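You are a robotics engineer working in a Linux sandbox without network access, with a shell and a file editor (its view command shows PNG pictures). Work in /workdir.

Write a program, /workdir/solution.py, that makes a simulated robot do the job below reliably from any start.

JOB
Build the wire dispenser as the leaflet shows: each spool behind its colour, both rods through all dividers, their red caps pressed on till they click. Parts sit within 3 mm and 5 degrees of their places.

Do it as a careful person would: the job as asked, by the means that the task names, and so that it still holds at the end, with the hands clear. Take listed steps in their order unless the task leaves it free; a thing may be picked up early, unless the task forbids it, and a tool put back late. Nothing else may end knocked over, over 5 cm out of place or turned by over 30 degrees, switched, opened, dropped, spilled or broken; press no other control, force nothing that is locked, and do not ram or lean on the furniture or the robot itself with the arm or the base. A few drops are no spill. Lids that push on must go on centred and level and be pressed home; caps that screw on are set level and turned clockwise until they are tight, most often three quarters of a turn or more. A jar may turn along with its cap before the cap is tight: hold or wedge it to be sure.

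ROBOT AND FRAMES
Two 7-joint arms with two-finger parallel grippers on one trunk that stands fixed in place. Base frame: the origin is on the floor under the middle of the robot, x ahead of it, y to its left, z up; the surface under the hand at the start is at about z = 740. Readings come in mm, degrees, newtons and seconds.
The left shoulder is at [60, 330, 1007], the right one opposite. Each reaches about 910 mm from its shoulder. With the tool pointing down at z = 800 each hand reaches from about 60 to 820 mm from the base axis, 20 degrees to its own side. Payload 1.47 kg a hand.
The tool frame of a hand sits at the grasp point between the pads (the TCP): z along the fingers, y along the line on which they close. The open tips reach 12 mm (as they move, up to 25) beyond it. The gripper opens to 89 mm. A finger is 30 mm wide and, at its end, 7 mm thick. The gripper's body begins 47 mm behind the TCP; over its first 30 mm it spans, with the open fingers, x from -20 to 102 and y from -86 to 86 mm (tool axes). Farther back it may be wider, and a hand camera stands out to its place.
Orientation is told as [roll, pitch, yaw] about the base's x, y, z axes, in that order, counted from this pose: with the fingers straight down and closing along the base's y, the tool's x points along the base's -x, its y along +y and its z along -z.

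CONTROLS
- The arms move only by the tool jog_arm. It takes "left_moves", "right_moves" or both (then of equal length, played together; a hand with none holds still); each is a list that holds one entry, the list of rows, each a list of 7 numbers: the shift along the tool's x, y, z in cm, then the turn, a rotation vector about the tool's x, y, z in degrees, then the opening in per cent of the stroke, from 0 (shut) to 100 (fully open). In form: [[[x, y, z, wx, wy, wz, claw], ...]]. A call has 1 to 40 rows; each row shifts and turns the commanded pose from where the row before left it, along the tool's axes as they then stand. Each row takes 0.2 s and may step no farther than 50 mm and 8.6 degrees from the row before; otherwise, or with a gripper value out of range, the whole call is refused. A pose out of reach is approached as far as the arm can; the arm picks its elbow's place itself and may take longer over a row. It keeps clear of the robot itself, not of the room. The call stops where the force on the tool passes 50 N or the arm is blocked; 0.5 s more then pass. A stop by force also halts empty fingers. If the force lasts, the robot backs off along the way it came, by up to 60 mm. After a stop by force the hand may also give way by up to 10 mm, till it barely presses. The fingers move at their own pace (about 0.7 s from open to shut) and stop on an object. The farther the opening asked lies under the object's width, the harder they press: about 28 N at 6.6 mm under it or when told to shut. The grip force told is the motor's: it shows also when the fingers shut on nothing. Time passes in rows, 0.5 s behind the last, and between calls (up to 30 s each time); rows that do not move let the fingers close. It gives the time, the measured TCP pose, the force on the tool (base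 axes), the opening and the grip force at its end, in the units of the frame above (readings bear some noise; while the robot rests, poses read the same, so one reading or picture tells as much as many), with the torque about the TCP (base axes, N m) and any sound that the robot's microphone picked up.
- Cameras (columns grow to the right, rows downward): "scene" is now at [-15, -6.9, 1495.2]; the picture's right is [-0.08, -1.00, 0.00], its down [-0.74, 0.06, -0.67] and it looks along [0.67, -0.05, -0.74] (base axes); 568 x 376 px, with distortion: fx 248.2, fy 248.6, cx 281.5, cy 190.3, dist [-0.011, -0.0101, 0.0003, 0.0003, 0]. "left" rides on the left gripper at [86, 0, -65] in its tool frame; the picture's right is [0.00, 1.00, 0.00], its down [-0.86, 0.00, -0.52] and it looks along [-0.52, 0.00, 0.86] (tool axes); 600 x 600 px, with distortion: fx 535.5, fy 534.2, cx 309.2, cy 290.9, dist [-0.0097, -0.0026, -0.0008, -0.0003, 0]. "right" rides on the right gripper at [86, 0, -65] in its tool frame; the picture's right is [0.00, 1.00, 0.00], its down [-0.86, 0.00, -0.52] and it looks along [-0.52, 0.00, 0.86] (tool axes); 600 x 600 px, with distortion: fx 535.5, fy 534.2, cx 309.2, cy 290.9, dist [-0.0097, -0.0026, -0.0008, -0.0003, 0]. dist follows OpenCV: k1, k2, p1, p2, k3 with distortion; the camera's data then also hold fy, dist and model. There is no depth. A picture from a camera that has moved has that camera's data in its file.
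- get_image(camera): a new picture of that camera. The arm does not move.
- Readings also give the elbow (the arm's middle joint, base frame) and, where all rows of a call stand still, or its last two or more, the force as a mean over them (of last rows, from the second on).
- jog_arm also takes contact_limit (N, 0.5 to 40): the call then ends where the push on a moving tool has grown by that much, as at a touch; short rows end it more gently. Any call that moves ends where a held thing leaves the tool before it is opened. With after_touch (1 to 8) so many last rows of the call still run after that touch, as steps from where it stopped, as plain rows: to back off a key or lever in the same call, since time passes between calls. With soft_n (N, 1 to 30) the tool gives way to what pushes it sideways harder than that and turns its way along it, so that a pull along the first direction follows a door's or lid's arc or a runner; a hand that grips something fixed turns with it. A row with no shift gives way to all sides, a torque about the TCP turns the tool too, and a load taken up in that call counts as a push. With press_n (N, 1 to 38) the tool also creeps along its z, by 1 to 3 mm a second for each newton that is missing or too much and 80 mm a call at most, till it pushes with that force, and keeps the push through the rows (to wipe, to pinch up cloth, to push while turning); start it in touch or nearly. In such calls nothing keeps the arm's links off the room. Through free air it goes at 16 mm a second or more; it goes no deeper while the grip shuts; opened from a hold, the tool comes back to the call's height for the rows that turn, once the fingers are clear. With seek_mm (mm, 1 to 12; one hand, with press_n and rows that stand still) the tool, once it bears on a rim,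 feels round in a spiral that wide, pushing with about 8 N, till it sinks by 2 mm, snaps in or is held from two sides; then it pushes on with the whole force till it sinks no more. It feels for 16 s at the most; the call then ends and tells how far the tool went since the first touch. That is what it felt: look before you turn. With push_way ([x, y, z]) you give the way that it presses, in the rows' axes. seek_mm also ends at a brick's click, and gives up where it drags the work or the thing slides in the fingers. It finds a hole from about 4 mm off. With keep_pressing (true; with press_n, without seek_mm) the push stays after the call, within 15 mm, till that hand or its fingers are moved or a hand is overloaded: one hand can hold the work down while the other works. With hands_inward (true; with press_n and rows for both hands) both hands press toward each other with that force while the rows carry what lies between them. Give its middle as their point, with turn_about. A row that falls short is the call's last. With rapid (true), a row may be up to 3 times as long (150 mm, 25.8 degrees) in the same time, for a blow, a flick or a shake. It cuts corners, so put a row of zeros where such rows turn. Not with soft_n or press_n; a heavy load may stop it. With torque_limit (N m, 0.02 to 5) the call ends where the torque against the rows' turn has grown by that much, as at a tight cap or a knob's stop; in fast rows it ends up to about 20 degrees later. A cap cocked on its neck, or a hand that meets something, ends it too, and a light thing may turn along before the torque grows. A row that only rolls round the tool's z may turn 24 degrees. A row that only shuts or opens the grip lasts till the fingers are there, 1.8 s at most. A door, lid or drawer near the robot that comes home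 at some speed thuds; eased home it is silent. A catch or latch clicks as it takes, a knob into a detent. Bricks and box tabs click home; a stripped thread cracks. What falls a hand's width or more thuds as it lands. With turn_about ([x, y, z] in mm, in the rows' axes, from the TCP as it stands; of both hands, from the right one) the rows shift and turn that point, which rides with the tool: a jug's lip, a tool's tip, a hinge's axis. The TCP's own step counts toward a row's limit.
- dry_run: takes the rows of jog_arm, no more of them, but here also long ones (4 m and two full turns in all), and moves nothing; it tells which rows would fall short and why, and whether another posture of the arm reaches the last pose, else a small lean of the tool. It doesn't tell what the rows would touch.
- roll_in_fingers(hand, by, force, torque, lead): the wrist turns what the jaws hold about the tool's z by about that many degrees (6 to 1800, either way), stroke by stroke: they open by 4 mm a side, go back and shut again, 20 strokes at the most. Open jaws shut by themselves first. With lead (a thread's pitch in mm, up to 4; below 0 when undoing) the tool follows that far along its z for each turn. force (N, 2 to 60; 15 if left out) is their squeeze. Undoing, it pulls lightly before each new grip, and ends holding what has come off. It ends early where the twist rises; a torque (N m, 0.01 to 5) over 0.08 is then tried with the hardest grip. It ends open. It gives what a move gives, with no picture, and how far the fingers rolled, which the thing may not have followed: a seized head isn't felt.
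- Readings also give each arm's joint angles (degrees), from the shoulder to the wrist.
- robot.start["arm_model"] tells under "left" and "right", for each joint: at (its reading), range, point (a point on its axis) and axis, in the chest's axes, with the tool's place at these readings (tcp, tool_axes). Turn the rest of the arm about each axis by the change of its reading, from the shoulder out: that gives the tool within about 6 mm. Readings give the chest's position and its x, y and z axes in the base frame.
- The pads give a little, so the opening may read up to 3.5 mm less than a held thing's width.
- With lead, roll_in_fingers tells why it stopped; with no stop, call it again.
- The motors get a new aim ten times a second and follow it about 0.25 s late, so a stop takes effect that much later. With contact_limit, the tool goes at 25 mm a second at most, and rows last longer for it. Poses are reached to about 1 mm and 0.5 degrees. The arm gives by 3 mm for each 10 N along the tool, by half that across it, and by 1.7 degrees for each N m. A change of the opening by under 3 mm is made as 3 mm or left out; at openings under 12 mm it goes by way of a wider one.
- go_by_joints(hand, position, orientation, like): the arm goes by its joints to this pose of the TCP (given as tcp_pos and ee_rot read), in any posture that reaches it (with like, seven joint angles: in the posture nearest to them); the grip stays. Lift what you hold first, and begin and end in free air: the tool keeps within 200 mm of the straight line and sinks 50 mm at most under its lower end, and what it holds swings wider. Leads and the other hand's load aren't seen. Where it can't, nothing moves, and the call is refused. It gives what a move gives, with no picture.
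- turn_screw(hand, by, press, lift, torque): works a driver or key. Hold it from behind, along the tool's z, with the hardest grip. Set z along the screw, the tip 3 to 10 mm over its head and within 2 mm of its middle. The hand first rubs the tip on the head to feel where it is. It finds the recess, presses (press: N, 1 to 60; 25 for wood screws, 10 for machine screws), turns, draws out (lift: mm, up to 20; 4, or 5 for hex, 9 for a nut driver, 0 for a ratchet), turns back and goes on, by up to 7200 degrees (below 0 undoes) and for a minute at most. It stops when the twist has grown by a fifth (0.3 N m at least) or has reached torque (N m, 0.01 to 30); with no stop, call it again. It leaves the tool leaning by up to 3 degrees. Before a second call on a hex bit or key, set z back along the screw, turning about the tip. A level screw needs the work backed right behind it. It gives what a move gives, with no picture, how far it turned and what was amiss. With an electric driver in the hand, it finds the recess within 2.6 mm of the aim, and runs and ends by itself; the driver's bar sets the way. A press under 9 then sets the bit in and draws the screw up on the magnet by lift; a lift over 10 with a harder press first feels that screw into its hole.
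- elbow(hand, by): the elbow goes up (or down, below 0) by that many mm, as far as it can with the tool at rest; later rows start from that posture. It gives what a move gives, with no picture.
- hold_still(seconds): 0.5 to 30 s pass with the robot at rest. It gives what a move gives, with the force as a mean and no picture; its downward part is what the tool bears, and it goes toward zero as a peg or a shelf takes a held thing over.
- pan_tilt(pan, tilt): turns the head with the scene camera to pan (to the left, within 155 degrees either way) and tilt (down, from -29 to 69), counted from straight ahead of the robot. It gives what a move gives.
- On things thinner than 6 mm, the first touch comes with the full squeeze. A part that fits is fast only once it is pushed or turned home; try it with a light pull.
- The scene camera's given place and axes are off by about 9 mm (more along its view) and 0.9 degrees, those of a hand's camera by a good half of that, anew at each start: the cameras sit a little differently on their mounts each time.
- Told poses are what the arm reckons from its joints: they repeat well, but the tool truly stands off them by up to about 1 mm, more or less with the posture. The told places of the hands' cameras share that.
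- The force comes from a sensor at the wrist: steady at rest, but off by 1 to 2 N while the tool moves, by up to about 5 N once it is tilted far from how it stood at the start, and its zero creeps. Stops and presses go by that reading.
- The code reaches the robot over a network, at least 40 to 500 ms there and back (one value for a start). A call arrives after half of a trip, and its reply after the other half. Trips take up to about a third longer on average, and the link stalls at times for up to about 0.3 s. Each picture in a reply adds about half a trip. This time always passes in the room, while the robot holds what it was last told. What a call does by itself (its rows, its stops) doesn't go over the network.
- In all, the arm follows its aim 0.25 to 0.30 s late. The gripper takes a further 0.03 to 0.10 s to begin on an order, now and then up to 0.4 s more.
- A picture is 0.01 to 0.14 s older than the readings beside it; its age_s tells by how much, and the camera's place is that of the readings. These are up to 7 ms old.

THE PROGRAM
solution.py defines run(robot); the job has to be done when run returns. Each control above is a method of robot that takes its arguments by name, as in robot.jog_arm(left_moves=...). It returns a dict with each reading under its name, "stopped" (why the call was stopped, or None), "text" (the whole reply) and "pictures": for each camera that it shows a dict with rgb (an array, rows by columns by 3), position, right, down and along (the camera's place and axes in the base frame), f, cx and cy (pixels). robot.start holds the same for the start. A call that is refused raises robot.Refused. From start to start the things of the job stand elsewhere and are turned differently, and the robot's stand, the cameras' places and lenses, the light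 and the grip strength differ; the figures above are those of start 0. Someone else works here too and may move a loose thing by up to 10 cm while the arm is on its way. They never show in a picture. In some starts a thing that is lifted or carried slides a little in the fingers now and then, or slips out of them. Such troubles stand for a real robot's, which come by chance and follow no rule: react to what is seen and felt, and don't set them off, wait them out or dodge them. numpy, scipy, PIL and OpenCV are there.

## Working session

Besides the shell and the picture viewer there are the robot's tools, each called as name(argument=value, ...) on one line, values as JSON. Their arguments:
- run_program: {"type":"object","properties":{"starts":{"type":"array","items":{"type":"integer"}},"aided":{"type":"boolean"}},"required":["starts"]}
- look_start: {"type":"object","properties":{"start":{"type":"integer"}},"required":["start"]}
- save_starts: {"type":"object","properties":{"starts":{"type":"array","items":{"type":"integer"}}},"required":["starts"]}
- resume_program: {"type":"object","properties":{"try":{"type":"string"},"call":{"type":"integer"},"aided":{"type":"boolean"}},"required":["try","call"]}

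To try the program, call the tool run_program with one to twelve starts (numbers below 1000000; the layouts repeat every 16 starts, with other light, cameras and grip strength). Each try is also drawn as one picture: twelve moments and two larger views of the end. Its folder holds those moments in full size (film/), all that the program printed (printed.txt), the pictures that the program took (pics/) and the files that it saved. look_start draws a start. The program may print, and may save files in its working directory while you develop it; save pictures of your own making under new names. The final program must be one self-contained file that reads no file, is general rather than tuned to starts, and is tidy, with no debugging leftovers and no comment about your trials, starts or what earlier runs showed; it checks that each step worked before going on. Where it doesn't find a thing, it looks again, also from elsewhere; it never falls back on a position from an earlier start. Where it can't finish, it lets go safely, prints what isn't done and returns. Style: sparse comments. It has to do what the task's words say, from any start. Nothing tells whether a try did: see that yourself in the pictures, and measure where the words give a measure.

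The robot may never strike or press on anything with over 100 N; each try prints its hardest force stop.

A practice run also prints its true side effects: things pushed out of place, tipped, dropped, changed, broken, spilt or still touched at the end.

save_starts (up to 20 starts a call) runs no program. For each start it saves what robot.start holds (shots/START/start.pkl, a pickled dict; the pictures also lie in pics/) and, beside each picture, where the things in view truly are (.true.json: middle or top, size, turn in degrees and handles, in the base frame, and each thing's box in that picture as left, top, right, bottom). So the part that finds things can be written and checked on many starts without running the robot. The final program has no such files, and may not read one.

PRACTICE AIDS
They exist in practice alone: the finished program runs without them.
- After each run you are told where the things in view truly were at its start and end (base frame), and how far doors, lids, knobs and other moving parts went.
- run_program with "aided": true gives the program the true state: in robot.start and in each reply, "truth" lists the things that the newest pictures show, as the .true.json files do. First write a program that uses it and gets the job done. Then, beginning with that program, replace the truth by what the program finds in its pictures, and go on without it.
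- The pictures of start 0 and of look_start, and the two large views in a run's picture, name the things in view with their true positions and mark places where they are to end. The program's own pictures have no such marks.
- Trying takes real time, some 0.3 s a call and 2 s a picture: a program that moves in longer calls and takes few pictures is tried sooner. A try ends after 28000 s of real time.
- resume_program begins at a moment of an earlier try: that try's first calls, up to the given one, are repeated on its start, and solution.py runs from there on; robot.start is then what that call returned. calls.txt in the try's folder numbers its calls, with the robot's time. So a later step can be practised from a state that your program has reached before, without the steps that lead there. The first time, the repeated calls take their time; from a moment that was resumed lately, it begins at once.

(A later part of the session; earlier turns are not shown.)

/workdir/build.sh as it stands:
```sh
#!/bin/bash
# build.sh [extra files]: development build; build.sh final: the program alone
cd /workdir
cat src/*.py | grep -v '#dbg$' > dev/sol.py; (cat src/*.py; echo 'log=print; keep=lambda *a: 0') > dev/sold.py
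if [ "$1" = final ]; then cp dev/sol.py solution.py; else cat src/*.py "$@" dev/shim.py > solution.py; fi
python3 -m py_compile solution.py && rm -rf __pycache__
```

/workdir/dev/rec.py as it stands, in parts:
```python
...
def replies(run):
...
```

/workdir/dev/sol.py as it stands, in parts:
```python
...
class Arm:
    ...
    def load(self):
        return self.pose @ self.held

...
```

```bash
cd /workdir && sed -n 290,560p src/70_job.py; cat dev/shim.py; cat dev/ed.py
```

```text
            log('   ended', self.off_seat()) #dbg
            if arm.pose[2, 3] - end[2, 3] < 4:
                return bench.let_go(arm)
        raise Trouble('the spool does not go into its notches')

    def inspect(self):
        return self.seen_near_seat((0, 0, 10), ((38, 0), (0, 0)), (0, 0, 14),
                                   [FIXED, (1, 1), (16, 2), FIXED, FIXED, FIXED], (0.5, 1, 8, 1.5, 0.01, 1))

    def seated(self, off):
        return off[2] < 2.8


class RodStep(Step):
    shape, width, point, yaw, roll, own_views = ROD, 6, (0, 70, -7), 90, -25, 0
    stock, standoff = (-70, -290), (0, -30 - SHAFT, 0)
    detect, refit = staticmethod(lying_rods), staticmethod(lying_rod)
    spans, prior = [(1, 1), FIXED, (7, 1), (3, 0.75), FIXED, FIXED], (2, 0.2, 4, 3, 0.01, 0.7)
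    colour, attitudes, holds = 'black', [], list(rod_holds())

    def __init__(self, bench, x):
        name = 'the rear rod' if x > 0 else 'the front rod'
        super().__init__(bench, name, shift(x, -OUTER - END_PLAY, HOLE_Z - 0.4), 'right')
        self.stations = [((x, -OUTER - 35, HOLE_Z), yaw, 45, 280) for yaw in (240, 305)]
        self.bias, self.left_out = 0.0, None

    def upright(self, pose):
        return level(along_axis(pose))

    def lies_well(self, pose):
        return abs(off_vertical(pose[:3, 1]) - 90) < 2.5 and not self.bench.in_assembly(apply(pose, (0, SHAFT, 0)))

    def twins(self, pose):
        return [along_axis(pose) @ turn(y=spin) for spin in (-30, -15, 0, 15, 30)]

    def way_out(self, pose):
        """A rod whose tip is over the base may be threaded, so it is drawn out lengthwise."""
        x, y, _ = apply(inv(self.bench.base) @ pose, (0, SHAFT, 0))
        threaded = abs(x) < 45 and y > -OUTER - 15 and pose[:3, 1] @ self.bench.base[:3, 1] > 0.8
        return -(y + OUTER + 30) * unit(pose[:3, 1] * (1, 1, 0)) if threaded else super().way_out(pose)

    def has_colour(self, view, pose):
        head = apply(pose, [(x, y, 0) for x in (-5, -2.5, 0, 2.5, 5) for y in (-11, -7.5, -4)])
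        return not view.shows(head).all() or np.median(view.colour_at(head).max(1)) < 80

    def measure(self):
        """How far the rod sticks out shows best by its head, which lies right under the hand's own camera."""
        arm, view = self.arm, self.arm.look()
        pose, share = search(ROD_SHOULDER, [view], arm.load, [(1, 0.5), (14, 0.5), (6, 2), FIXED, FIXED, FIXED],
                             (1, 4, 3, 1, 0.01, 1), keep=2)
        log('   head', offset(inv(arm.load) @ pose), round(share, 2)) #dbg
        keep('head', [view], ROD_SHOULDER, pose, []) #dbg
        if share > 0.55:
            arm.held = arm.held @ shift(y=offset(inv(arm.load) @ pose)[1])
        super().measure()

    def insert(self):
        arm, bench = self.arm, self.bench
        for dx, dz in 1.5 * JIGGLE:
            arm.go(self.at(y=-16 - SHAFT), step=8)
            self.measure()
            self.stations.reverse()
            self.watcher.travel(bench.station(self.watcher, (0, 20, HOLE_Z), 270, 45))
            arm.go(self.at(y=-10 - SHAFT), self.at(dx, -3 - SHAFT, dz + 0.7), step=1.5)
            log('   entry', self.off_seat()) #dbg
            if arm.push(self.at(dx, 14 - SHAFT, dz + 0.7), 1.5, 3):
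                arm.push(self.at(0, 94 - SHAFT, 0.5), 2.5, 3)
            log('   ended', self.off_seat()) #dbg
            out = -self.off_seat()[1]
            if out < SHAFT - 84:
                bench.let_go(arm, 30)
                return self.push_home(out)
            arm.go(shift(*((SHAFT - out + 6) * -bench.base[:3, 1])) @ arm.aim, step=4, rest=0)
        raise Trouble('the rod does not go into its holes')

    def behind_head(self, out):
        return self.bench.base @ pusher(apply(self.seat, (0, -HEAD - self.bias - out, 0)), -1)

    def push_home(self, out):
        arm, start, along = self.arm, self.behind_head(out + 9), self.bench.base[:3, 1]
        arm.travel(shift(z=22) @ start, start[2, 3] + 35, 0.0)
        arm.go(start, step=4, touch=4)
        if arm.push(self.behind_head(5), 3, 3.5):
            arm.push(self.behind_head(0.5), 1.5, 3)
        self.left_out = (self.behind_head(0) - arm.pose)[:3, 3] @ along
        back = shift(*(-7 * along)) @ arm.aim
        arm.go(back, shift(z=45) @ back, step=10)

    def inspect(self):
        spans, prior = [(1, 1), (26, 1), FIXED, FIXED, FIXED, FIXED], (0.7, 5, 0.7, 0.2, 0.01, 0.2)
        for out in (0, 50, 100):
            off = self.seen_near_seat((0, -10 - out, 0), ((10, 0),), (0, -20 - out, 0), spans, prior, ROD_HEAD)
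            if off is not None:
                return off
        return None

    def seated(self, off):
        if self.left_out is not None and abs(off[1] + self.left_out) < 3:
            self.bias += off[1] + self.left_out
        log('   bias', self.bias) #dbg
        self.left_out = None
        return abs(off[1]) < 2.8

    def mend(self, off):
        if off[1] < 0:
            self.push_home(-off[1])
            return False
        return True


class CapStep(Step):
    shape, width, point, yaw = CAP, 16, (0, 9, -3.5), 270
    stock, standoff = (-60, 270), (0, BORE + 14, 0)
    detect, refit = staticmethod(lying_caps), staticmethod(lying_cap)
    spans, prior = [(1, 1), (5, 1), (6, 1), (6, 3), FIXED, FIXED], (1.5, 3, 3, 2, 0.01, 0.7)
    colour, attitudes, holds = 'red', attitudes(range(0, 91, 30), 25), list(cap_holds())

    def __init__(self, bench, rod):
        super().__init__(bench, f'the cap of {rod.name}', rod.seat @ shift(y=SHAFT - BORE + CAP_L / 2), 'left')
        self.rod, self.clicked = rod, False
        self.stations = [(apply(self.seat, (0, -8, 0)), 90, 45, 300)]

    def lies_well(self, pose):
        return abs(off_vertical(pose[:3, 1]) - 90) < 12

    def approach(self, pose):
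        view = self.bench.look_at(self.arm, pose[:3, 3], 190, 180, 5)
        near = [found[0] for found in lying_caps(view, self.bench.table_z) if apart(found[0], pose) < 20]
        if not near:
            raise Trouble('the cap is not where it was seen')
        pose, views = super().approach(self.upright(near[0]))
        if bore_shows(views[-1], pose):
            return super().approach(pose @ turn(z=180))
        return pose, views

    def insert(self):
        arm = self.arm
        self.measure()
        for dx, dz in 1.2 * JIGGLE:
            arm.go(self.at(y=BORE + 6), step=4)
            self.measure()
            self.back_rod()
            arm.go(self.at(dx, BORE + 3, dz), step=1.5)
            log('   entry', self.off_seat()) #dbg
            if arm.push(self.at(dx, BORE - 5, dz), 1.0, 3):
                arm.push(self.at(y=0), 1.0, 3)
            out = self.off_seat()[1]
            log('   ended', self.off_seat(), arm.force, self.watcher.force) #dbg
            if out < 4.5:
                self.bench.let_go(arm, 30)
                return self.press(out)
        raise Trouble('the cap does not go onto its rod')

    def back_rod(self):
        start = self.rod.behind_head(12)
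        self.watcher.travel(shift(z=22) @ start, start[2, 3] + 35, 0.0)
        self.watcher.go(start, step=4, touch=4)
        self.watcher.move(self.rod.behind_head(0), step=1.5, touch=3)

    def press(self, out):
        """One hand pushes the cap and the other the rod's head, so that the loose base bears nothing."""
        bench, rig, along = self.bench, self.bench.rig, self.bench.base[:3, 1]
        ends = [bench.base @ pusher(apply(self.seat, (0, CAP_L / 2 + out, 0)), 1), self.rod.behind_head(0)]
        start = shift(*(8 * along)) @ ends[0]
        self.arm.travel(shift(z=22) @ start, start[2, 3] + 30, 0.0)
        self.arm.go(start, step=4, touch=4)
        self.arm.move(ends[0], step=1.5, touch=3)
        clicks = rig.clicks
        for _ in range(30):
            force = max(abs(arm.force @ along) for arm in rig.arms)
            if rig.clicks > clicks or force > 45:
                break
            drift = (self.watcher.pose[:3, 3] - ends[1][:3, 3]) @ along
            goals = []
            for arm, end in zip(rig.arms, ends):
                error = offset(inv(end) @ arm.pose) * (0, 1, 1, 1, 1, 1)
                inward = arm.side * (2.5 if force < 38 else 1.2) + 0.6 * drift
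                goals.append(shift(*(-inward * along)) @ arm.aim @ nudge(-0.7 * error))
            moved = rig.together(goals, 1.5)
            log('   press', [a.force for a in rig.arms], [offset(inv(e) @ a.pose) for a, e in zip(rig.arms, ends)], rig.clicks - clicks) #dbg
            if not moved:
                break
        self.clicked |= rig.clicks > clicks
        clear = [shift(*(5 * arm.side * along)) @ end for arm, end in zip(rig.arms, ends)]
        rig.together(clear, 4)
        rig.together([shift(z=50) @ pose for pose in clear], 12)

    def inspect(self):
        return self.seen_near_seat((0, 0, 0), ((10, 0),), (0, 4, 0),
                                   [(1, 1), (9, 1), FIXED, FIXED, FIXED, FIXED], (1, 5, 0.7, 1, 0.01, 1))

    def seated(self, off):
        return self.clicked and abs(off[1]) < 2.4

    def mend(self, off):
        self.back_rod()
        self.press(max(off[1], 0))
        return False


def steps_for(bench):
    dividers = [DividerStep(bench, slot) for slot in range(len(SLOTS))]
    spools = [SpoolStep(bench, bay) for bay in range(len(BAYS))]
    rods = [RodStep(bench, x) for x in (HOLE_X, -HOLE_X)]
    return dividers + spools + rods + [CapStep(bench, rod) for rod in rods]


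def put_away(step):
    """Sets down whatever a hand holds."""
    if step.arm.shape:
        step.withdraw()
    for arm in step.bench.rig.arms:
        if arm.shape:
            rescue = Rescue(step)
            rescue.look_for_room(step.bench.other(arm))
            rescue.set_down(arm, shift(z=-step.shape.lowest(np.eye(4))))


def recover(step, trouble, times):
    bench = step.bench
    if isinstance(trouble, Slipped):
        bench.let_go(trouble.arm)
    elif isinstance(trouble, BaseLost):
        bench.find_base()
    elif times > 1 or step.watcher.shape:
        put_away(step)
    elif step.arm.shape:
        step.withdraw()


def carry_out(step):
    counts, trouble = collections.Counter(), None
    for _ in range(16):
        try:
            if trouble:
                recover(step, trouble, counts[str(trouble)])
            trouble = None
            if step.advance():
                return
        except FAULTS as latest:
            log('  !!', repr(latest)) #dbg
            print(f'Trouble with {step.name}: {latest}.')
            trouble = latest
            counts[str(trouble)] += 1
            if counts[str(trouble)] > (5 if isinstance(trouble, Slipped) else 2):
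                break
    raise trouble or Trouble('it does not come to sit right')


def run(robot):
    bench, step = Bench(robot), None
    if restore(bench): bench.prepare = lambda: None #dbg
    try:
        bench.prepare()
        for step in steps_for(bench):
            if step.name in bench.placed: continue #dbg
            snapshot(bench, step.name) #dbg
            carry_out(step)
            bench.placed[step.name], bench.dropped_at = (step.shape, step.seat), None
    except FAULTS as trouble:
        missing = [s.name for s in steps_for(bench) if s.name not in bench.placed] if step else ['the whole dispenser']
        print(f"Not done: {', '.join(missing)} ({trouble}).")
        if step:
            with contextlib.suppress(*FAULTS):
                put_away(step)
    for arm in bench.rig.arms:
        with contextlib.suppress(Trouble):
            bench.park(arm)

# ---- development shim
import pickle as _pk, time as _time
_LOG = open('log.txt', 'w')
np.set_printoptions(precision=2, suppress=True, linewidth=170)
def log(*a): print(' '.join(str(x) for x in a).replace('np.float64', ''), file=_LOG, flush=True)
_SH = dict(BASE=BASE, DIVIDER=DIVIDER, SPOOL=SPOOL, ROD=ROD, CAP=CAP); _NM = {v: k for k, v in _SH.items()}
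_STATE = globals().get('_STATE')
def snapshot(job, *tag):
    n = job.rig.robot.n; log('==', *tag, 'call', n)
    st = dict(n=n, model=job.rig.robot.start['arm_model'], job={k: v for k, v in vars(job).items() if k not in ('rig', 'left', 'right', 'placed', 'sighted', 'prepare')},
              placed={k: (_NM[s], p) for k, (s, p) in job.placed.items()},
              arms=[{k: (_NM.get(v) if k == 'shape' else v) for k, v in vars(a).items() if k not in ('rig', 'chain')} for a in job.rig.arms], last={k: v for k, v in job.rig.last.items() if k != 'pictures'})
    _pk.dump(st, open(f'state_{n}.pkl', 'wb'))
def restore(job):
    if not _STATE: return False
    vars(job).update(_STATE['job']); job.placed = {k: (_SH[s], p) for k, (s, p) in _STATE['placed'].items()}
    for a, d in zip(job.rig.arms, _STATE['arms']):
        vars(a).update(d); a.shape = _SH.get(a.shape)
        if _STATE['at'] != _STATE['n']: a.take_aim(a.pose); a.claw = 0.0 if a.read('grip_force') > 10 else min(a.opening, STROKE)
    return True
_KEPT = [0]
def keep(tag, views, shape, pose, parts):
    _KEPT[0] += 1; ims = []
    for v in views:
        im = (np.clip(v.rgb / np.percentile(v.rgb, 99.5), 0, 1) ** 0.75 * 255).astype(np.uint8)
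        for sh, at, so, good in ([(Group(parts, (BASE, DIVIDER)), np.eye(4), shape.solid(pose, 3), (0, 255, 255))] if parts else []) + [(shape, pose, solids_of(parts), (0, 255, 0))]:
            P, T = visible_edges(sh, v, at, so)
            if not len(P): continue
            _, _, found, off = find_edges(sh, v, at, P, T, 3)
            for q, ok in zip(v.project(apply(at, P)), found & (abs(off) < 1.3)):
                cv2.circle(im, tuple(int(c) for c in np.round(q * 16)), 14, good if ok else (255, 0, 255), -1, cv2.LINE_AA, 4)
        ims.append(im)
    cv2.imwrite(f'k{_KEPT[0]:03d}_{tag}.jpg', np.hstack(ims)[..., ::-1], [cv2.IMWRITE_JPEG_QUALITY, 88]); log(f'      k{_KEPT[0]:03d}')
class _Rec:
    def __init__(s, robot):
        s._r = robot; s.start = robot.start; s.Refused = robot.Refused; s.n = 0; s.pics = 0
        
        if _STATE: s.start = dict(_STATE['last'], **{k: v for k, v in robot.start.items() if k != 'pictures'}); s.start['arm_model'] = _STATE['model']; s.n = _STATE['at']
        s._f = open('replies.pkl', 'wb'); s._dump('start', {}, s.start)
    def _dump(s, name, kw, r):
        r = dict(r)
        if r.get('pictures'): r['pictures'] = {c: {k: v for k, v in p.items() if k != 'rgb'} for c, p in r['pictures'].items()}
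        _pk.dump((name, kw, r), s._f); s._f.flush()
    def __getattr__(s, name):
        def f(**kw):
            r = getattr(s._r, name)(**kw); s.n += 1; s._dump(name, kw, r)
            if name == 'get_image':
                s.pics += 1; log(f'  #{s.n} pic {s.pics}', kw['camera'])
            elif 'time_s' in r:
                for h in ('left', 'right'):
                    if h + '_moves' in kw or kw.get('hand') == h:
                        ex = [l for l in r['text'].split('\n') if not l.startswith(('left_', 'right_', 'chest', 'head', 'time_s', 'stops so')) and 'joints allow' not in l]
                        log(f'  #{s.n} {h[0]}', r[h+'_tcp_pos'], r[h+'_ee_rot'], 'F', r[h+'_ft_force'], 'op', r[h+'_opening'], r[h+'_grip_force'], 'elb', [int(x) for x in r[h+'_elbow']], 'j7', int(r[h+'_joint angles'][6]), 't', r['time_s'], ' | '.join(ex)[:230])
            return r
        return f
_run = run
def run(robot):
    try: _run(_Rec(robot))
    except Exception as e:
        import traceback; log(traceback.format_exc()); print('FAILED', repr(e))
        if not isinstance(e, Trouble): raise
def sub(f,a,b,n=1):
    s=open(f).read(); assert s.count(a)>=1,(f,a); assert n!=1 or s.count(a)==1,(f,a,s.count(a)); open(f,'w').write(s.replace(a,b))
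G,S,V,F,T,A,B,R,J=['/workdir/src/'+x+'.py' for x in '10_geom 20_shapes 30_view 40_find 45_stray 50_arm 60_bench 65_rescue 70_job'.split()]
```

```bash
cd /workdir && cat src/65_rescue.py | sed -n 1,215p; cat dev/rs.sh dev/lg.sh; ./build.sh
```

```text
# ---------------------------------------------------------------- parts that have fallen

# A way to take a fallen part: the grasp in the part's frame, and how the part is then set on the table.
Hold = collections.namedtuple('Hold', 'grasp width rest cost')


def divider_holds():
    upright, flat = np.eye(4), shift(z=4) @ turn(x=90) @ shift(z=-DIVIDER_H / 2)
    leans = -20, -10, 0, 8, 15, 22, 30, 42
    for yaw, lean, ahead in itertools.product((0, 90, 180, 270), leans, (-24, -12, 0, 14, 24)):
        width, stands = 84 if yaw % 180 else DIVIDER_H, yaw == 90 and lean < 0
        tips = apply(turn(z=yaw), (-ahead, 0, 0.8 + 15 * abs(np.sin(np.radians(lean)))))
        yield Hold(inv(flat) @ pinch(tips, yaw, lean, width - 2), width, upright if stands else flat,
                   abs(lean) / 8 + (0 if stands else 12) + abs(ahead - 14 * stands) / 12)
    for lean, (x, z) in itertools.product(range(-15, 140, 15), ((0, -24), (0, -33), (-22, -31), (22, -31))):
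        rest, cost = (upright, abs(lean) / 30) if lean < 80 else (shift(z=42) @ turn(y=90), 12)
        yield Hold(pinch(DIVIDER.middle, 180, lean, 8) @ shift(x, 0, z), 8, rest, cost + abs(x) / 15 + abs(z + 24) / 6)


def spool_holds():
    for lean, y in ((72, -3), (72, 2), (60, -2), (45, -2), (25, -2), (0, 0)):
        yield Hold(pinch((0, y, 0 if lean > 30 else -6), 90, lean, 50), 50, shift(z=25), 2 + (y > 0))
    for lean in (75, 90):
        yield Hold(pinch((0, 7, 0), 90, lean, 50), 50, shift(z=17) @ turn(x=90), 12)
    for z in (11, 16):
        yield Hold(pinch((0, 0, z), 180, 0, 25), 25, shift(z=25), z / 10)


def rod_holds():
    for y, z, lean in itertools.product((85, 50, 25, 125), (-6, -3), (0, 15)):
        yield Hold(pinch((0, y, z), 270, lean, 6), 6, shift(z=8), abs(y - 85) / 30 + z / 3 + 2)


def cap_holds():
    for lean, point in ((65, (0, -1, 7)), (45, (0, -1, 3.5)), (25, (0, 0, -0.5)), (0, (0, 0, -4))):
        yield Hold(pinch(point, 90, lean, 16), 16, shift(z=8), 0)


class Rescue:
    """Looks for a step's part however it lies, and sets it up on a free place if it cannot be taken there."""

    def __init__(self, step):
        self.step, self.bench, self.shape = step, step.bench, step.shape
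        self.views, self.parts, self.failed = [], [], []

    def middle(self, pose):
        return apply(pose, self.shape.middle)

    def finds(self, spots):
        for spot in spots:
            self.views, self.parts = [], []
            with contextlib.suppress(OutOfReach):
                for pose in sorted(self.survey(spot, 380), key=self.handy):
                    pose = pose if self.handy(pose) else self.set_right(pose)
                    if pose is not None:
                        yield pose

    def remember(self, view):
        """Notes where this view shows bare table and where the leaflet; other white things are left out."""
        spools = solids_of([(SPOOL, pose) for pose in self.parts if self.shape is SPOOL])
        classes = masks(view, BASE.solid(self.bench.base, 3) + spools)
        self.views.append((view, np.float32(classes['table']), np.float32(classes['leaflet'])))

    def parts_in(self, views, spot, expected):
        bench, step, found = self.bench, self.step, []
        guesses = [*expected, *(f[0] for rise in (0, BASE_H) for f in step.detect(views[0], bench.table_z + rise))]
        for view in views:
            guesses += tumbled(self.shape, view, step.pixels(view), step.attitudes, bench.table_z)
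            loose = [*found, *(pose for pose in guesses if not step.is_placed(pose))]
            found = confirmed(self.shape, views, loose, solids_of(bench.parts[1:], bench.base), bench.table_z)
            found, guesses = [pose for pose in found if not step.is_placed(pose)], []
            if any(np.linalg.norm((self.middle(pose) - spot)[:2]) < 70 for pose in found):
                break
        return found

    def survey(self, spot, distance, expected=()):
        """The wanted parts that lie loose around the spot, the nearest first."""
        arm, angles = self.bench.free_hand(spot[1]), ((0, 0), (-12, 26), (-12, -26))
        views = [self.bench.look_at(arm, spot, distance, 180, slant, roll) for slant, roll in angles]
        poses = self.parts_in(views, spot, expected)
        self.parts = poses + [old for old in self.parts if np.linalg.norm(self.middle(old) - spot) > 70
                              and all(np.linalg.norm(self.middle(old) - self.middle(new)) > 15 for new in poses)]
        for view in views:
            self.remember(view)
        poses = [pose for pose in poses if any(self.step.has_colour(view, pose) for view in views)]
        log('  survey', [(self.middle(p).round(1).tolist(), round(off_vertical(p[:3, 1])), self.handy(p)) for p in poses]) #dbg
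        for p in poses[:3]: keep('survey', views, self.shape, p, []) #dbg
        return sorted(poses, key=lambda pose: np.linalg.norm(self.middle(pose) - spot))

    def crowding(self, P, part):
        """A cost for putting something at the points P; endless where that is sure to hit a thing."""
        bench, height = self.bench, P[:, 2] - self.bench.table_z
        solids = solids_of(bench.parts, bench.base) + solids_of([(self.shape, p) for p in self.parts if p is not part])
        if height.min() < -1 or within(P, solids, -2).any():
            return np.inf
        # The leaflet leans back from where its foot shows on the table.
        foot, low = P - height[:, None] * (0.3, 0, 1), P[height < 16.5]
        cost, bare = min(6, within(P, solids, 7).sum() / 10), np.zeros(len(low), bool)
        for view, table, _ in self.views:
            bare |= view.inside(view.project(low)) & (sample(table, view.project(low)) > 0.9)
        if self.on_leaflet(foot):
            return np.inf
        return cost + 3 * self.on_leaflet(foot + (12, 0, 0)) + min(20, 2 * np.sum(~bare))

    def on_leaflet(self, P):
        votes = np.zeros(len(P))
        for view, _, leaflet in self.views:
            votes += view.inside(view.project(P)) * (2 * sample(leaflet, view.project(P)) - 1)
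        return (votes > 0).any()

    def handy(self, pose):
        """Whether the step can take the part as it lies."""
        step = self.step
        if not step.lies_well(pose) or self.bench.in_assembly(self.middle(pose)):
            return False
        try:
            goal = step.upright(pose) @ step.grasp_for(step.upright(pose))
        except OutOfReach:
            return False
        return self.crowding(apply(shift(z=4) @ goal, hand_points(step.width + 11)), pose) < np.inf

    def set_right(self, pose):
        """Takes the part and sets it down until it is handy. Returns its pose then, or None."""
        for _ in range(8):
            spot = self.middle(pose)
            pose = next(iter(self.survey(spot, 280, [pose])), None)
            if pose is None or np.linalg.norm(self.middle(pose) - spot) > 110:
                return None
            if self.handy(pose):
                return pose
            cost, arm, pose, hold = min(self.options(pose), key=lambda o: o[0], default=(np.inf, None, None, None))
            if cost == np.inf:
                log('  no hold') #dbg
                return None
            log('  hold', round(cost, 1), arm.name, hold.width, hold.cost, offset(pose @ hold.grasp @ DOWN)) #dbg
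            self.look_for_room(arm)
            if self.take(arm, pose, hold):
                pose = self.set_down(arm, hold.rest)
        return None

    def options(self, part):
        for pose, hold in itertools.product(self.step.twins(part), self.step.holds):
            goal = pose @ hold.grasp
            tilt = off_vertical(-goal[:3, 2])
            if tilt > 50 or any(np.linalg.norm(offset(inv(goal) @ other)) < 10 for other in self.failed):
                continue
            hand = hand_points(min(hold.width + 9, STROKE))
            cost = hold.cost + tilt / 12 + self.crowding(apply(goal, np.vstack([hand, hand[::7] - (0, 0, 45)])), part)
            for arm in self.bench.rig.arms:
                if arm.reaches(goal, 4) and arm.reaches(shift(z=120) @ goal, 4):
                    twist = abs(wrap(heading(goal @ DOWN) - arm.easy_yaw(goal)))
                    across = max(0, -arm.side * goal[1, 3])
                    yield cost + twist / 90 + max(0, twist - 150) / 4 + across / 40, arm, pose, hold

    def take(self, arm, pose, hold):
        bench, goal = self.bench, pose @ hold.grasp
        try:
            bench.send(arm, shift(z=50) @ goal @ shift(z=-45), min(hold.width + 9, STROKE))
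            if not arm.move(goal @ shift(z=-45), step=4, touch=4):
                raise Trouble('the hand met something on the way down')
            seen, share = fit(self.shape, [arm.look()], pose, (1.5, 1.5, 1.5, 0.5, 0.5, 0.5), (), (10, 6, 3, 2))
            log('  close', offset(inv(pose) @ seen), round(share, 2)) #dbg
            if share < 0.3:
                raise Trouble('the part is not where it was seen')
            if share > 0.55:
                pose = seen
                arm.go(pose @ hold.grasp @ shift(z=-40), step=4)
            bench.hold(arm, self.shape, pose, hold.grasp, hold.width)
            if not arm.move(shift(*self.step.way_out(pose)) @ arm.aim, step=4, touch=7):
                bench.let_go(arm)
                raise Trouble('the part is caught')
            return True
        except Slipped:
            raise
        except Trouble as trouble: #dbg
            log('  !', trouble) #dbg
            self.failed.append(goal); arm.go(shift(z=50) @ arm.aim); return False #dbg
        except Trouble:
            self.failed.append(goal)
            arm.go(shift(z=50) @ arm.aim)
            return False

    def look_for_room(self, arm):
        x, y = self.bench.base[:2, 3]
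        self.remember(self.bench.look_at(arm, (x - 170, y, self.bench.table_z), 420))

    def set_down(self, arm, rest):
        """Sets the held part on a bare place before the base, with the fingers pointing inward."""
        bench, grasp = self.bench, inv(arm.held)
        yaw = 180 - 90 * arm.side
        rest = turn(z=yaw - heading(rest @ grasp @ DOWN)) @ rest
        rest[:2, 3] -= self.middle(rest)[:2]
        outline = apply(rest, self.shape.rows[::5, 0])
        room = np.vstack([(outline + (x, y, 0)) * (1, 1, 0) + (0, 0, 2) for x in (-25, 25) for y in (-45, 0, 45)])
        P = np.vstack([room, apply(rest @ grasp, hand_points(arm.width)) + (0, 0, 3)])
        places = [shift(bench.base[0, 3] - x, bench.base[1, 3] + arm.side * y, bench.table_z)
                  for y in (30, -30, 90, -90, 150) for x in (155, 190, 225)]
        pose = min(places, key=lambda place: self.crowding(apply(place, P), None)) @ rest
        goal = pose @ grasp
        log('  set down', offset(pose), self.crowding(apply(pose @ inv(rest), P), None)) #dbg
        above = shift(*goal[:2, 3], bench.table_z + 210) @ tool(yaw)
        bench.send(arm, above)
        arm.travel(shift(z=50) @ goal, above[2, 3])
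        if arm.move(shift(z=8) @ goal, step=5, touch=3, rest=0):
            arm.move(shift(z=-12) @ goal, step=1.2, touch=2.5)
        log('  landed', offset(inv(pose) @ arm.load)) #dbg
        arm.go(shift(z=0.5) @ arm.aim)
        bench.let_go(arm, 55)
        arm.travel(above @ shift(x=-60), above[2, 3])
        return pose
#!/bin/bash
# rs.sh run [from]: the story of the recoveries
W=150 /workdir/dev/lg.sh $1 "== ${2:-divider 1}" | grep '^==\|survey\|hold\|  !\|set down\|near\|FAILED\|Error' | sed 's/np.True_/T/g; s/False/F/g; s/True/T/g; s/a part slipped out of the//' | awk '{if($0==p)n++; else {if(n)print "   x" n+1; n=0; print}; p=$0}' | cut -c1-${C:-110}
#!/bin/bash
# lg.sh run 'from' 'to' : compact log
sed -n "/$2/,/${3:-ZZZZ}/p" /workdir/runs/$1/log.txt | grep -v ' pic \|register\|^      k\|^sighted' | sed 's/ elb \[[^]]*\] j7 [-0-9]* t [0-9.]*//; s/the force on the tool changed by as much.*/TOUCH/; s/, / /g; s/hardest press of base trunk or arm so far/HP/' | cut -c1-${W:-200}
```

run_program(starts=[55,60])

```text
start 55: the program ran to its end; ended at 42 s after 28 calls; force stops 0; side effects: none; picture: runs/031_start55/film.png
truly, at the start (base frame, mm): plywood divider middle [698.0, 373.0, 787.0], turned -90.0 degrees; plywood divider middle [698.0, 336.0, 787.0], turned -90.0 degrees; plywood divider middle [698.0, 299.0, 787.0], turned -90.0 degrees; plywood divider middle [698.0, 262.0, 787.0], turned -90.0 degrees; plywood divider middle [698.0, 225.0, 787.0], turned -90.0 degrees; plywood divider middle [698.0, 188.0, 787.0], turned -90.0 degrees; red spool middle [699.0, -360.0, 771.0], turned -180.0 degrees; yellow spool middle [699.0, -210.0, 771.0], turned -180.0 degrees; green spool middle [699.0, -410.0, 771.0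], turned -180.0 degrees; blue spool middle [699.0, -260.0, 771.0], turned -180.0 degrees; black spool middle [699.0, -310.0, 771.0], turned -180.0 degrees; locking rod middle [497.0, -305.0, 761.0], turned 0.0 degrees; locking rod middle [539.0, -305.0, 761.0], turned -180.0 degrees; rod cap middle [503.0, 250.0, 758.0], turned -173.0 degrees; rod cap middle [547.0, 250.0, 758.0], turned -173.0 degrees; dispenser base middle [588.0, -20.0, 751.0], turned -90.0 degrees
truly, at the end (base frame, mm): plywood divider middle [698.0, 373.0, 787.0], turned -90.0 degrees; plywood divider middle [698.0, 336.0, 787.0], turned -90.0 degrees; plywood divider middle [698.0, 299.0, 787.0], turned -90.0 degrees; plywood divider middle [698.0, 262.0, 787.0], turned -90.0 degrees; plywood divider middle [698.0, 225.0, 787.0], turned -90.0 degrees; plywood divider middle [698.0, 188.0, 787.0], turned -90.0 degrees; red spool middle [699.0, -360.0, 771.0], turned -180.0 degrees; yellow spool middle [699.0, -210.0, 771.0], turned -180.0 degrees; green spool middle [699.0, -410.0, 771.0], turned -180.0 degrees; blue spool middle [699.0, -260.0, 771.0], turned -180.0 degrees; black spool middle [699.0, -310.0, 771.0], turned -180.0 degrees; locking rod middle [497.0, -305.0, 761.0], turned 0.0 degrees; locking rod middle [539.0, -305.0, 761.0], turned -180.0 degrees; rod cap middle [503.0, 250.0, 758.0], turned -173.0 degrees; rod cap middle [547.0, 250.0, 758.0], turned -173.0 degrees; dispenser base middle [588.0, -20.0, 751.0], turned -90.0 degrees
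Not done: the whole dispenser (the left hand met something).

start 60: the program ran to its end; ended at 950 s after 612 calls; force stops 0; side effects: none; picture: runs/031_start60/film.png
truly, at the start (base frame, mm): plywood divider middle [698.0, 273.0, 787.0], turned -90.0 degrees; plywood divider middle [698.0, 236.0, 787.0], turned -90.0 degrees; plywood divider middle [698.0, 199.0, 787.0], turned -90.0 degrees; plywood divider middle [698.0, 161.0, 787.0], turned -90.0 degrees; plywood divider middle [698.0, 124.0, 787.0], turned -90.0 degrees; plywood divider middle [698.0, 87.0, 787.0], turned -90.0 degrees; red spool middle [699.0, -460.0, 771.0], turned 180.0 degrees; yellow spool middle [699.0, -310.0, 771.0], turned -180.0 degrees; green spool middle [699.0, -510.0, 771.0], turned -180.0 degrees; blue spool middle [699.0, -360.0, 771.0], turned -180.0 degrees; black spool middle [699.0, -410.0, 771.0], turned 180.0 degrees; locking rod middle [497.0, -405.0, 761.0], turned 0.0 degrees; locking rod middle [539.0, -405.0, 761.0], turned -180.0 degrees; rod cap middle [503.0, 150.0, 758.0], turned -173.0 degrees; rod cap middle [547.0, 150.0, 758.0], turned -173.0 degrees; dispenser base middle [588.0, -120.0, 751.0], turned -90.0 degrees
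truly, at the end (base frame, mm): plywood divider middle [588.0, -207.0, 789.0], turned -90.0 degrees; plywood divider middle [588.0, -173.0, 789.0], turned -90.0 degrees; plywood divider middle [588.0, -138.0, 789.0], turned -90.0 degrees; plywood divider middle [588.0, -102.0, 789.0], turned -90.0 degrees; plywood divider middle [588.0, -68.0, 789.0], turned -90.0 degrees; plywood divider middle [588.0, -33.0, 789.0], turned -90.0 degrees; red spool middle [589.0, -51.0, 792.0], turned -180.0 degrees; yellow spool middle [589.0, -85.0, 792.0], turned 180.0 degrees; green spool middle [588.0, -120.0, 792.0], turned -180.0 degrees; blue spool middle [589.0, -155.0, 792.0], turned -180.0 degrees; black spool middle [588.0, -189.0, 792.0], turned 180.0 degrees; locking rod middle [564.0, -122.0, 818.0], turned 0.0 degrees; locking rod middle [611.0, -121.0, 818.0], turned -180.0 degrees; rod cap middle [565.0, -19.0, 818.0], turned 180.0 degrees; rod cap middle [611.0, -18.0, 818.0], turned -180.0 degrees; dispenser base middle [588.0, -120.0, 751.0], turned -90.0 degrees
```

```bash
cd /workdir && cut -c1-400 runs/031_start55/log.txt; python3 - <<'E'
import pickle
f=open('runs/031_start55/replies.pkl','rb')
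R=[]
while True:
    try: R.append(pickle.load(f))
    except EOFError: break
print(R[0][2]['left_tcp_pos'],R[0][2]['left_joint angles'],R[0][2]['left_elbow'])
for i,(n,kw,r) in enumerate(R[1:],1):
    if 'left_joint angles' in r: print(i,n,r['left_joint angles'],r['left_elbow'],r['stopped'])
E
```

```text
  elbow left 154 -> 82 12 [ 158. -109.  -31.   99. -112.  148. -126.]
  #1 l [564.3, 233.2, 986.8] [-0.1, -0.1, -0.3] F [0.0, -0.2, 0.1] op 88.8 0.0 elb [242, 503, 1167] j7 -131 t 1.3 
  #2 l [564.2, 233.2, 986.2] [0.1, -0.1, 0.2] F [-0.3, 0.2, 0.2] op 88.8 0.0 elb [280, 510, 1092] j7 -124 t 2.5 
  #3 l [564.2, 233.6, 986.5] [-0.2, -0.2, 0.2] F [0.1, -0.2, -0.4] op 88.8 0.1 elb [313, 486, 1022] j7 -122 t 3.7 
  #4 l [564.1, 233.4, 985.8] [0.1, 0.0, 0.1] F [-0.3, 0.0, 0.1] op 88.8 0.1 elb [307, 494, 1038] j7 -122 t 4.6 
  #5 l [460.7, 260.7, 1019.7] [0.0, -0.1, 0.1] F [-0.1, -0.2, 0.1] op 88.8 0.1 elb [271, 538, 1033] j7 -111 t 6.3 
  elbow right 35 -> 34 1 [ 115.  -44.  -85.  102.  -44.   84. -143.]
  #6 r [459.6, -260.3, 1020.1] [0.0, -0.1, 0.0] F [0.0, 0.1, -0.2] op 88.8 0.0 elb [104, -497, 1250] j7 -140 t 8.0 
  elbow left 202 -> 63 12 [  61.  -20.  -44.  122.  -15.   73. -157.]
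  #7 l [458.2, 256.4, 1027.2] [0.2, -0.7, -1.2] F [0.2, -0.5, -0.5] op 88.8 0.1 elb [248, 551, 1071] j7 -115 t 9.4 the left upper arm leant on something, up to 47 N | stopped (left hand): the arm was blocked; the commanded pose is now the measured one
  #8 l [457.8, 256.3, 1027.8] [0.2, -0.7, -1.3] F [-0.4, -0.3, 0.2] op 88.8 0.1 elb [247, 551, 1072] j7 -115 t 10.4 the left upper arm leant on something, up to 13 N | stopped (left hand): the arm was blocked; the commanded pose is now the measured one
  #9 l [456.8, 255.6, 1029.2] [0.4, -0.8, -1.4] F [-0.7, 0.1, -0.1] op 88.8 0.1 elb [245, 552, 1075] j7 -115 t 11.3 the left upper arm leant on something, up to 24 N | stopped (left hand): the arm was blocked; the commanded pose is now the measured one
  #10 l [455.8, 255.2, 1030.9] [0.5, -0.9, -1.5] F [-0.1, -0.2, 0.3] op 88.8 0.0 elb [244, 553, 1080] j7 -115 t 12.3 the left upper arm leant on something, up to 27 N | stopped (left hand): the arm was blocked; the commanded pose is now the measured one
  #11 l [458.2, 242.0, 1018.3] [-0.1, 1.3, 6.2] F [-0.1, 0.1, -0.2] op 88.8 0.1 elb [247, 547, 1084] j7 -107 t 14.4 the left upper arm leant on something, up to 54 N | hardest press of base, trunk or arm so far: 52 N | stopped in row 4 (left hand): the arm was blocked (upper arm on something outside); the commanded pose is now the measured one
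  elbow left 220 -> 37 12 [  50.  -15.  -34.  121.   -8.   73. -154.]
  #12 l [458.0, 242.2, 1018.4] [0.0, 1.2, 6.3] F [-0.2, -0.4, -0.1] op 88.8 0.1 elb [172, 540, 1184] j7 -119 t 15.9 hardest press of base, trunk or arm so far: 52 N
  #13 l [457.7, 241.6, 1018.1] [-0.2, 1.3, 6.1] F [-0.3, -0.1, -0.1] op 88.8 0.0 elb [115, 490, 1252] j7 -132 t 17.1 hardest press of base, trunk or arm so far: 52 N
  #14 l [458.1, 241.5, 1018.6] [-0.2, 1.2, 6.1] F [-0.3, -0.3, 0.0] op 88.8 0.1 elb [76, 420, 1289] j7 -146 t 18.4 hardest press of base, trunk or arm so far: 52 N
  #15 l [458.4, 241.7, 1018.1] [-0.2, 1.1, 6.1] F [0.6, -0.1, 0.5] op 88.8 0.1 elb [59, 375, 1300] j7 -154 t 19.7 hardest press of base, trunk or arm so far: 52 N
  #16 l [458.8, 265.7, 1019.2] [0.2, 5.6, 59.4] F [0.3, 0.1, 1.0] op 88.8 0.1 elb [54, 368, 1302] j7 -109 t 21.7 hardest press of base, trunk or arm so far: 52 N
  elbow left 29 -> -24 5 [  -3.  -13.    9.  121.    7.   74. -117.]
  #17 l [458.9, 265.7, 1019.2] [-0.1, 5.4, 59.2] F [0.3, -0.3, 0.4] op 88.8 0.0 elb [50, 348, 1303] j7 -113 t 23.2 hardest press of base, trunk or arm so far: 52 N
  #18 l [458.8, 265.3, 1018.8] [-0.1, 5.4, 59.2] F [-0.1, -0.6, 0.4] op 88.8 0.0 elb [47, 321, 1304] j7 -117 t 24.5 hardest press of base, trunk or arm so far: 52 N
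  #19 l [459.0, 290.3, 1019.8] [0.1, 9.8, 111.8] F [0.0, -0.5, -0.4] op 88.8 0.0 elb [20, 315, 1302] j7 -73 t 26.6 hardest press of base, trunk or arm so far: 52 N
  #20 l [459.7, 313.7, 1019.6] [0.3, 13.7, 165.0] F [0.3, -0.3, 0.4] op 88.8 0.0 elb [-16, 286, 1291] j7 -24 t 28.6 hardest press of base, trunk or arm so far: 52 N
  #21 l [459.7, 320.5, 1019.8] [0.1, 15.1, 179.9] F [0.1, 0.0, -0.2] op 88.8 0.0 elb [-23, 274, 1286] j7 -9 t 30.1 hardest press of base, trunk or arm so far: 52 N
  elbow right 17 -> -21 8 [  27.  -14.  -15.  123.   -4.   71. -166.]
  #22 r [459.8, -260.0, 1020.1] [0.0, 0.0, 0.0] F [0.1, 0.1, -0.1] op 88.8 0.1 elb [74, -443, 1282] j7 -150 t 31.4 hardest press of base, trunk or arm so far: 52 N
  #23 r [460.3, -259.8, 1020.1] [0.0, -0.2, 0.0] F [-0.3, 0.1, -0.3] op 88.8 0.0 elb [54, -389, 1299] j7 -160 t 32.7 hardest press of base, trunk or arm so far: 52 N
  #24 r [459.8, -259.8, 1019.5] [0.0, -0.2, 0.0] F [-0.2, -0.3, 0.0] op 88.8 0.0 elb [44, -354, 1303] j7 -166 t 34.0 hardest press of base, trunk or arm so far: 52 N
  #25 r [460.2, -277.8, 1020.4] [-0.1, 4.5, -52.8] F [-0.2, 0.2, -0.3] op 88.8 0.0 elb [50, -347, 1303] j7 -120 t 36.1 hardest press of base, trunk or arm so far: 52 N
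  #26 r [460.2, -295.2, 1020.7] [-0.1, 8.6, -105.3] F [0.1, -0.1, 0.0] op 88.8 0.1 elb [26, -348, 1301] j7 -74 t 38.1 hardest press of base, trunk or arm so far: 52 N
  #27 r [460.5, -313.0, 1020.5] [-0.1, 13.0, -157.4] F [0.1, 0.3, 0.0] op 88.8 0.0 elb [-13, -336, 1295] j7 -24 t 40.2 hardest press of base, trunk or arm so far: 52 N
  #28 r [460.7, -320.9, 1020.4] [0.0, 14.9, 179.9] F [0.0, 0.3, -0.3] op 88.8 0.0 elb [-23, -323, 1292] j7 0 t 41.9 hardest press of base, trunk or arm so far: 52 N
[564.4, 233.6, 986.3] [122.0, -39.7, -90.8, 101.8, -40.3, 80.4, -140.9] [203.9, 461.0, 1232.1]
1 go_by_joints [124.7, -58.9, -78.9, 99.9, -57.4, 94.1, -131.5] [242.0, 503.0, 1167.1] None
2 go_by_joints [131.0, -76.9, -66.9, 98.4, -72.8, 110.2, -124.7] [280.9, 510.0, 1092.9] None
3 go_by_joints [140.3, -93.2, -52.6, 97.8, -88.1, 127.2, -122.2] [313.1, 486.0, 1022.9] None
4 go_by_joints [138.0, -89.6, -56.2, 97.7, -84.5, 123.4, -122.5] [307.0, 494.0, 1038.2] None
5 jog_arm [127.9, -91.9, -47.7, 114.5, -71.4, 128.7, -111.7] [271.1, 538.1, 1033.1] None
6 jog_arm [127.9, -91.7, -47.6, 114.5, -71.2, 128.7, -111.6] [271.0, 538.1, 1033.9] None
7 go_by_joints [122.3, -83.8, -51.8, 115.1, -66.2, 120.7, -115.2] [248.9, 551.0, 1071.1] stopped (left hand): the arm was blocked; the commanded pose is now the measured one
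8 go_by_joints [122.2, -83.5, -51.8, 115.0, -65.9, 120.5, -115.4] [247.9, 551.1, 1072.0] stopped (left hand): the arm was blocked; the commanded pose is now the measured one
9 go_by_joints [121.7, -82.7, -52.0, 115.2, -65.4, 119.9, -115.6] [245.9, 552.0, 1075.8] stopped (left hand): the arm was blocked; the commanded pose is now the measured one
10 go_by_joints [121.2, -82.0, -52.1, 115.3, -64.9, 119.4, -115.8] [244.0, 553.0, 1080.1] stopped (left hand): the arm was blocked; the commanded pose is now the measured one
11 jog_arm [121.9, -80.7, -55.3, 114.5, -63.5, 116.7, -107.9] [247.0, 547.7, 1084.0] stopped in row 4 (left hand): the arm was blocked (upper arm on something outside); the commanded pose is now the measured one
12 go_by_joints [106.8, -57.6, -63.3, 117.2, -48.2, 95.9, -119.7] [172.9, 540.9, 1184.0] None
13 go_by_joints [92.9, -38.1, -63.2, 119.5, -32.8, 82.3, -132.8] [115.0, 490.1, 1252.0] None
14 go_by_joints [73.0, -22.3, -52.4, 120.9, -17.4, 74.9, -146.2] [76.0, 420.0, 1289.9] None
15 go_by_joints [48.7, -15.3, -32.8, 121.5, -7.9, 72.6, -154.5] [59.0, 375.0, 1300.9] None
16 jog_arm [40.1, -14.6, -30.3, 121.1, -2.2, 73.6, -109.2] [54.1, 368.9, 1302.0] None
17 go_by_joints [22.3, -13.0, -14.4, 121.3, 1.9, 73.3, -113.1] [50.0, 348.0, 1303.9] None
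18 go_by_joints [-3.0, -12.7, 8.6, 121.3, 7.1, 73.7, -117.6] [47.0, 321.0, 1304.2] None
19 jog_arm [-9.1, -18.1, 8.8, 127.6, 12.9, 67.5, -73.5] [20.0, 315.0, 1302.1] None
20 jog_arm [-19.6, -26.6, 17.4, 136.2, 14.6, 57.0, -24.8] [-16.1, 286.1, 1291.0] None
21 jog_arm [-23.0, -28.8, 21.2, 138.0, 13.5, 54.5, -9.5] [-23.0, 274.0, 1286.8] None
22 go_by_joints [-23.0, -28.8, 21.2, 138.0, 13.4, 54.5, -9.5] [-23.0, 274.0, 1286.8] None
23 go_by_joints [-23.0, -28.8, 21.2, 138.0, 13.4, 54.5, -9.5] [-23.0, 274.0, 1286.8] None
24 go_by_joints [-23.0, -28.8, 21.2, 138.0, 13.4, 54.5, -9.5] [-23.0, 274.0, 1286.8] None
25 jog_arm [-23.0, -28.8, 21.2, 138.0, 13.4, 54.5, -9.5] [-23.0, 274.0, 1286.8] None
26 jog_arm [-23.0, -28.8, 21.2, 138.0, 13.4, 54.5, -9.5] [-23.0, 274.0, 1286.8] None
27 jog_arm [-23.0, -28.8, 21.2, 138.0, 13.4, 54.5, -9.5] [-23.0, 274.0, 1286.8] None
28 jog_arm [-23.0, -28.8, 21.2, 138.0, 13.4, 54.5, -9.5] [-23.0, 274.0, 1286.8] None
```

```bash
cd /workdir && ls runs/030_start60/pics | wc -l; ls runs/030_start60/pics | tail -5; grep -n get_image runs/030_start60/calls.txt | awk '{printf "%s:%s ",$1,$2}' | sed 's/[0-9]*:\([0-9]*\):/\1@/g' | fold -w 200; grep -n "^==" runs/031_start60/log.txt
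```

```text
494
993_left.png
996_right.json
996_right.png
997_left.json
997_left.png
20@32.0 24@39.0 26@42.2 29@46.3 32@50.5 35@54.7 37@57.4 42@68.1 44@70.6 49@77.4 52@81.6 55@85.8 57@88.6 60@93.8 63@97.3 65@101.3 67@103.0 76@118.7 78@120.3 79@120.5 81@122.5 82@122.7 91@138.4 93@140.4
 95@142.8 97@144.4 106@160.4 108@162.1 109@162.2 111@164.2 112@164.4 121@180.0 123@182.0 125@184.5 127@186.2 137@203.4 139@205.0 140@205.2 142@207.2 143@207.4 152@223.0 154@225.1 157@229.4 159@231.8 1
69@251.3 171@253.1 172@253.2 174@255.3 175@255.5 184@271.9 186@273.8 189@277.8 191@279.5 201@297.3 203@299.0 204@299.1 206@301.2 207@301.4 216@317.1 218@319.0 221@324.7 223@326.4 233@344.3 235@345.9 2
36@346.1 238@348.1 239@348.2 254@372.5 256@374.4 262@383.5 264@386.3 266@388.1 276@405.9 278@407.4 279@407.5 281@409.3 282@409.5 291@426.9 293@429.2 296@432.8 298@434.7 307@451.0 309@452.5 310@452.6 3
12@454.5 313@454.6 322@471.9 324@474.2 327@478.6 329@480.4 339@498.3 341@499.8 342@499.9 344@501.7 345@501.9 354@519.1 356@521.5 358@524.2 360@526.1 369@542.1 371@543.5 372@543.6 374@545.5 375@545.7 3
84@563.1 386@565.5 389@569.9 392@574.3 394@576.6 396@578.4 405@594.8 407@596.2 408@596.4 410@598.2 411@598.4 420@615.8 422@618.1 424@620.9 427@626.1 429@628.1 438@642.9 441@646.0 442@646.2 446@651.4 4
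54@665.2 456@667.5 459@671.1 482@724.3 484@726.1 486@727.8 488@729.9 490@732.0 493@735.4 495@740.7 498@745.7 500@747.8 509@762.8 512@765.9 513@766.1 516@769.7 557@827.8 559@830.0 562@833.7 603@891.4 6
05@893.6 608@897.3 649@955.1 651@957.4 654@961.1 695@1018.9 697@1021.2 700@1024.9 741@1083.0 743@1085.3 746@1088.9 787@1146.7 789@1149.0 792@1152.5 833@1210.2 835@1212.5 838@1216.2 898@1301.7 900@1304
.0 903@1307.6 912@1323.2 914@1325.5 917@1329.1 929@1349.9 932@1353.0 933@1353.2 936@1356.8 977@1414.7 979@1417.0 982@1420.8 1036@1498.2 1038@1500.5 1041@1504.1 1047@1512.7 1049@1514.1 1053@1520.5 1058
@1529.0 1061@1532.1 1062@1532.3 1065@1535.9 1073@1549.8 1075@1552.0 1078@1555.8 1085@1568.1 1087@1570.3 1090@1573.9 1097@1586.5 1099@1588.8 1102@1592.4 1110@1606.2 1112@1608.5 1115@1612.1 1123@1625.9 
1125@1628.4 1128@1632.0 1136@1646.0 1138@1648.2 1141@1651.8 1149@1665.7 1151@1668.1 1154@1671.7 1162@1685.5 1164@1687.8 1167@1691.3 1175@1705.1 1177@1707.4 1180@1711.1 1190@1731.2 1201@1747.0 1204@175
0.1 1205@1750.3 1209@1755.2 1217@1769.3 1219@1771.5 1222@1775.3 1230@1789.2 1232@1791.4 1235@1795.0 1243@1809.2 1245@1811.5 1248@1815.2 1256@1829.8 1258@1832.0 1261@1835.7 1269@1850.2 1271@1852.5 1274
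@1856.1 1282@1871.0 1284@1873.3 1287@1877.0 1301@1900.1 1303@1902.4 1306@1906.0 1317@1925.2 1319@1927.5 1322@1930.6 1331@1946.8 1333@1948.7 1336@1952.4 1347@1974.5 72:== divider 1 call 60
132:== divider 2 call 96
181:== divider 3 call 126
231:== divider 4 call 157
283:== divider 5 call 189
345:== divider 6 call 227
403:== the red spool call 262
461:== the yellow spool call 299
513:== the green spool call 330
564:== the blue spool call 362
613:== the black spool call 392
665:== the rear rod call 423
729:== the front rod call 467
789:== the cap of the rear rod call 508
879:== the cap of the front rod call 560
```

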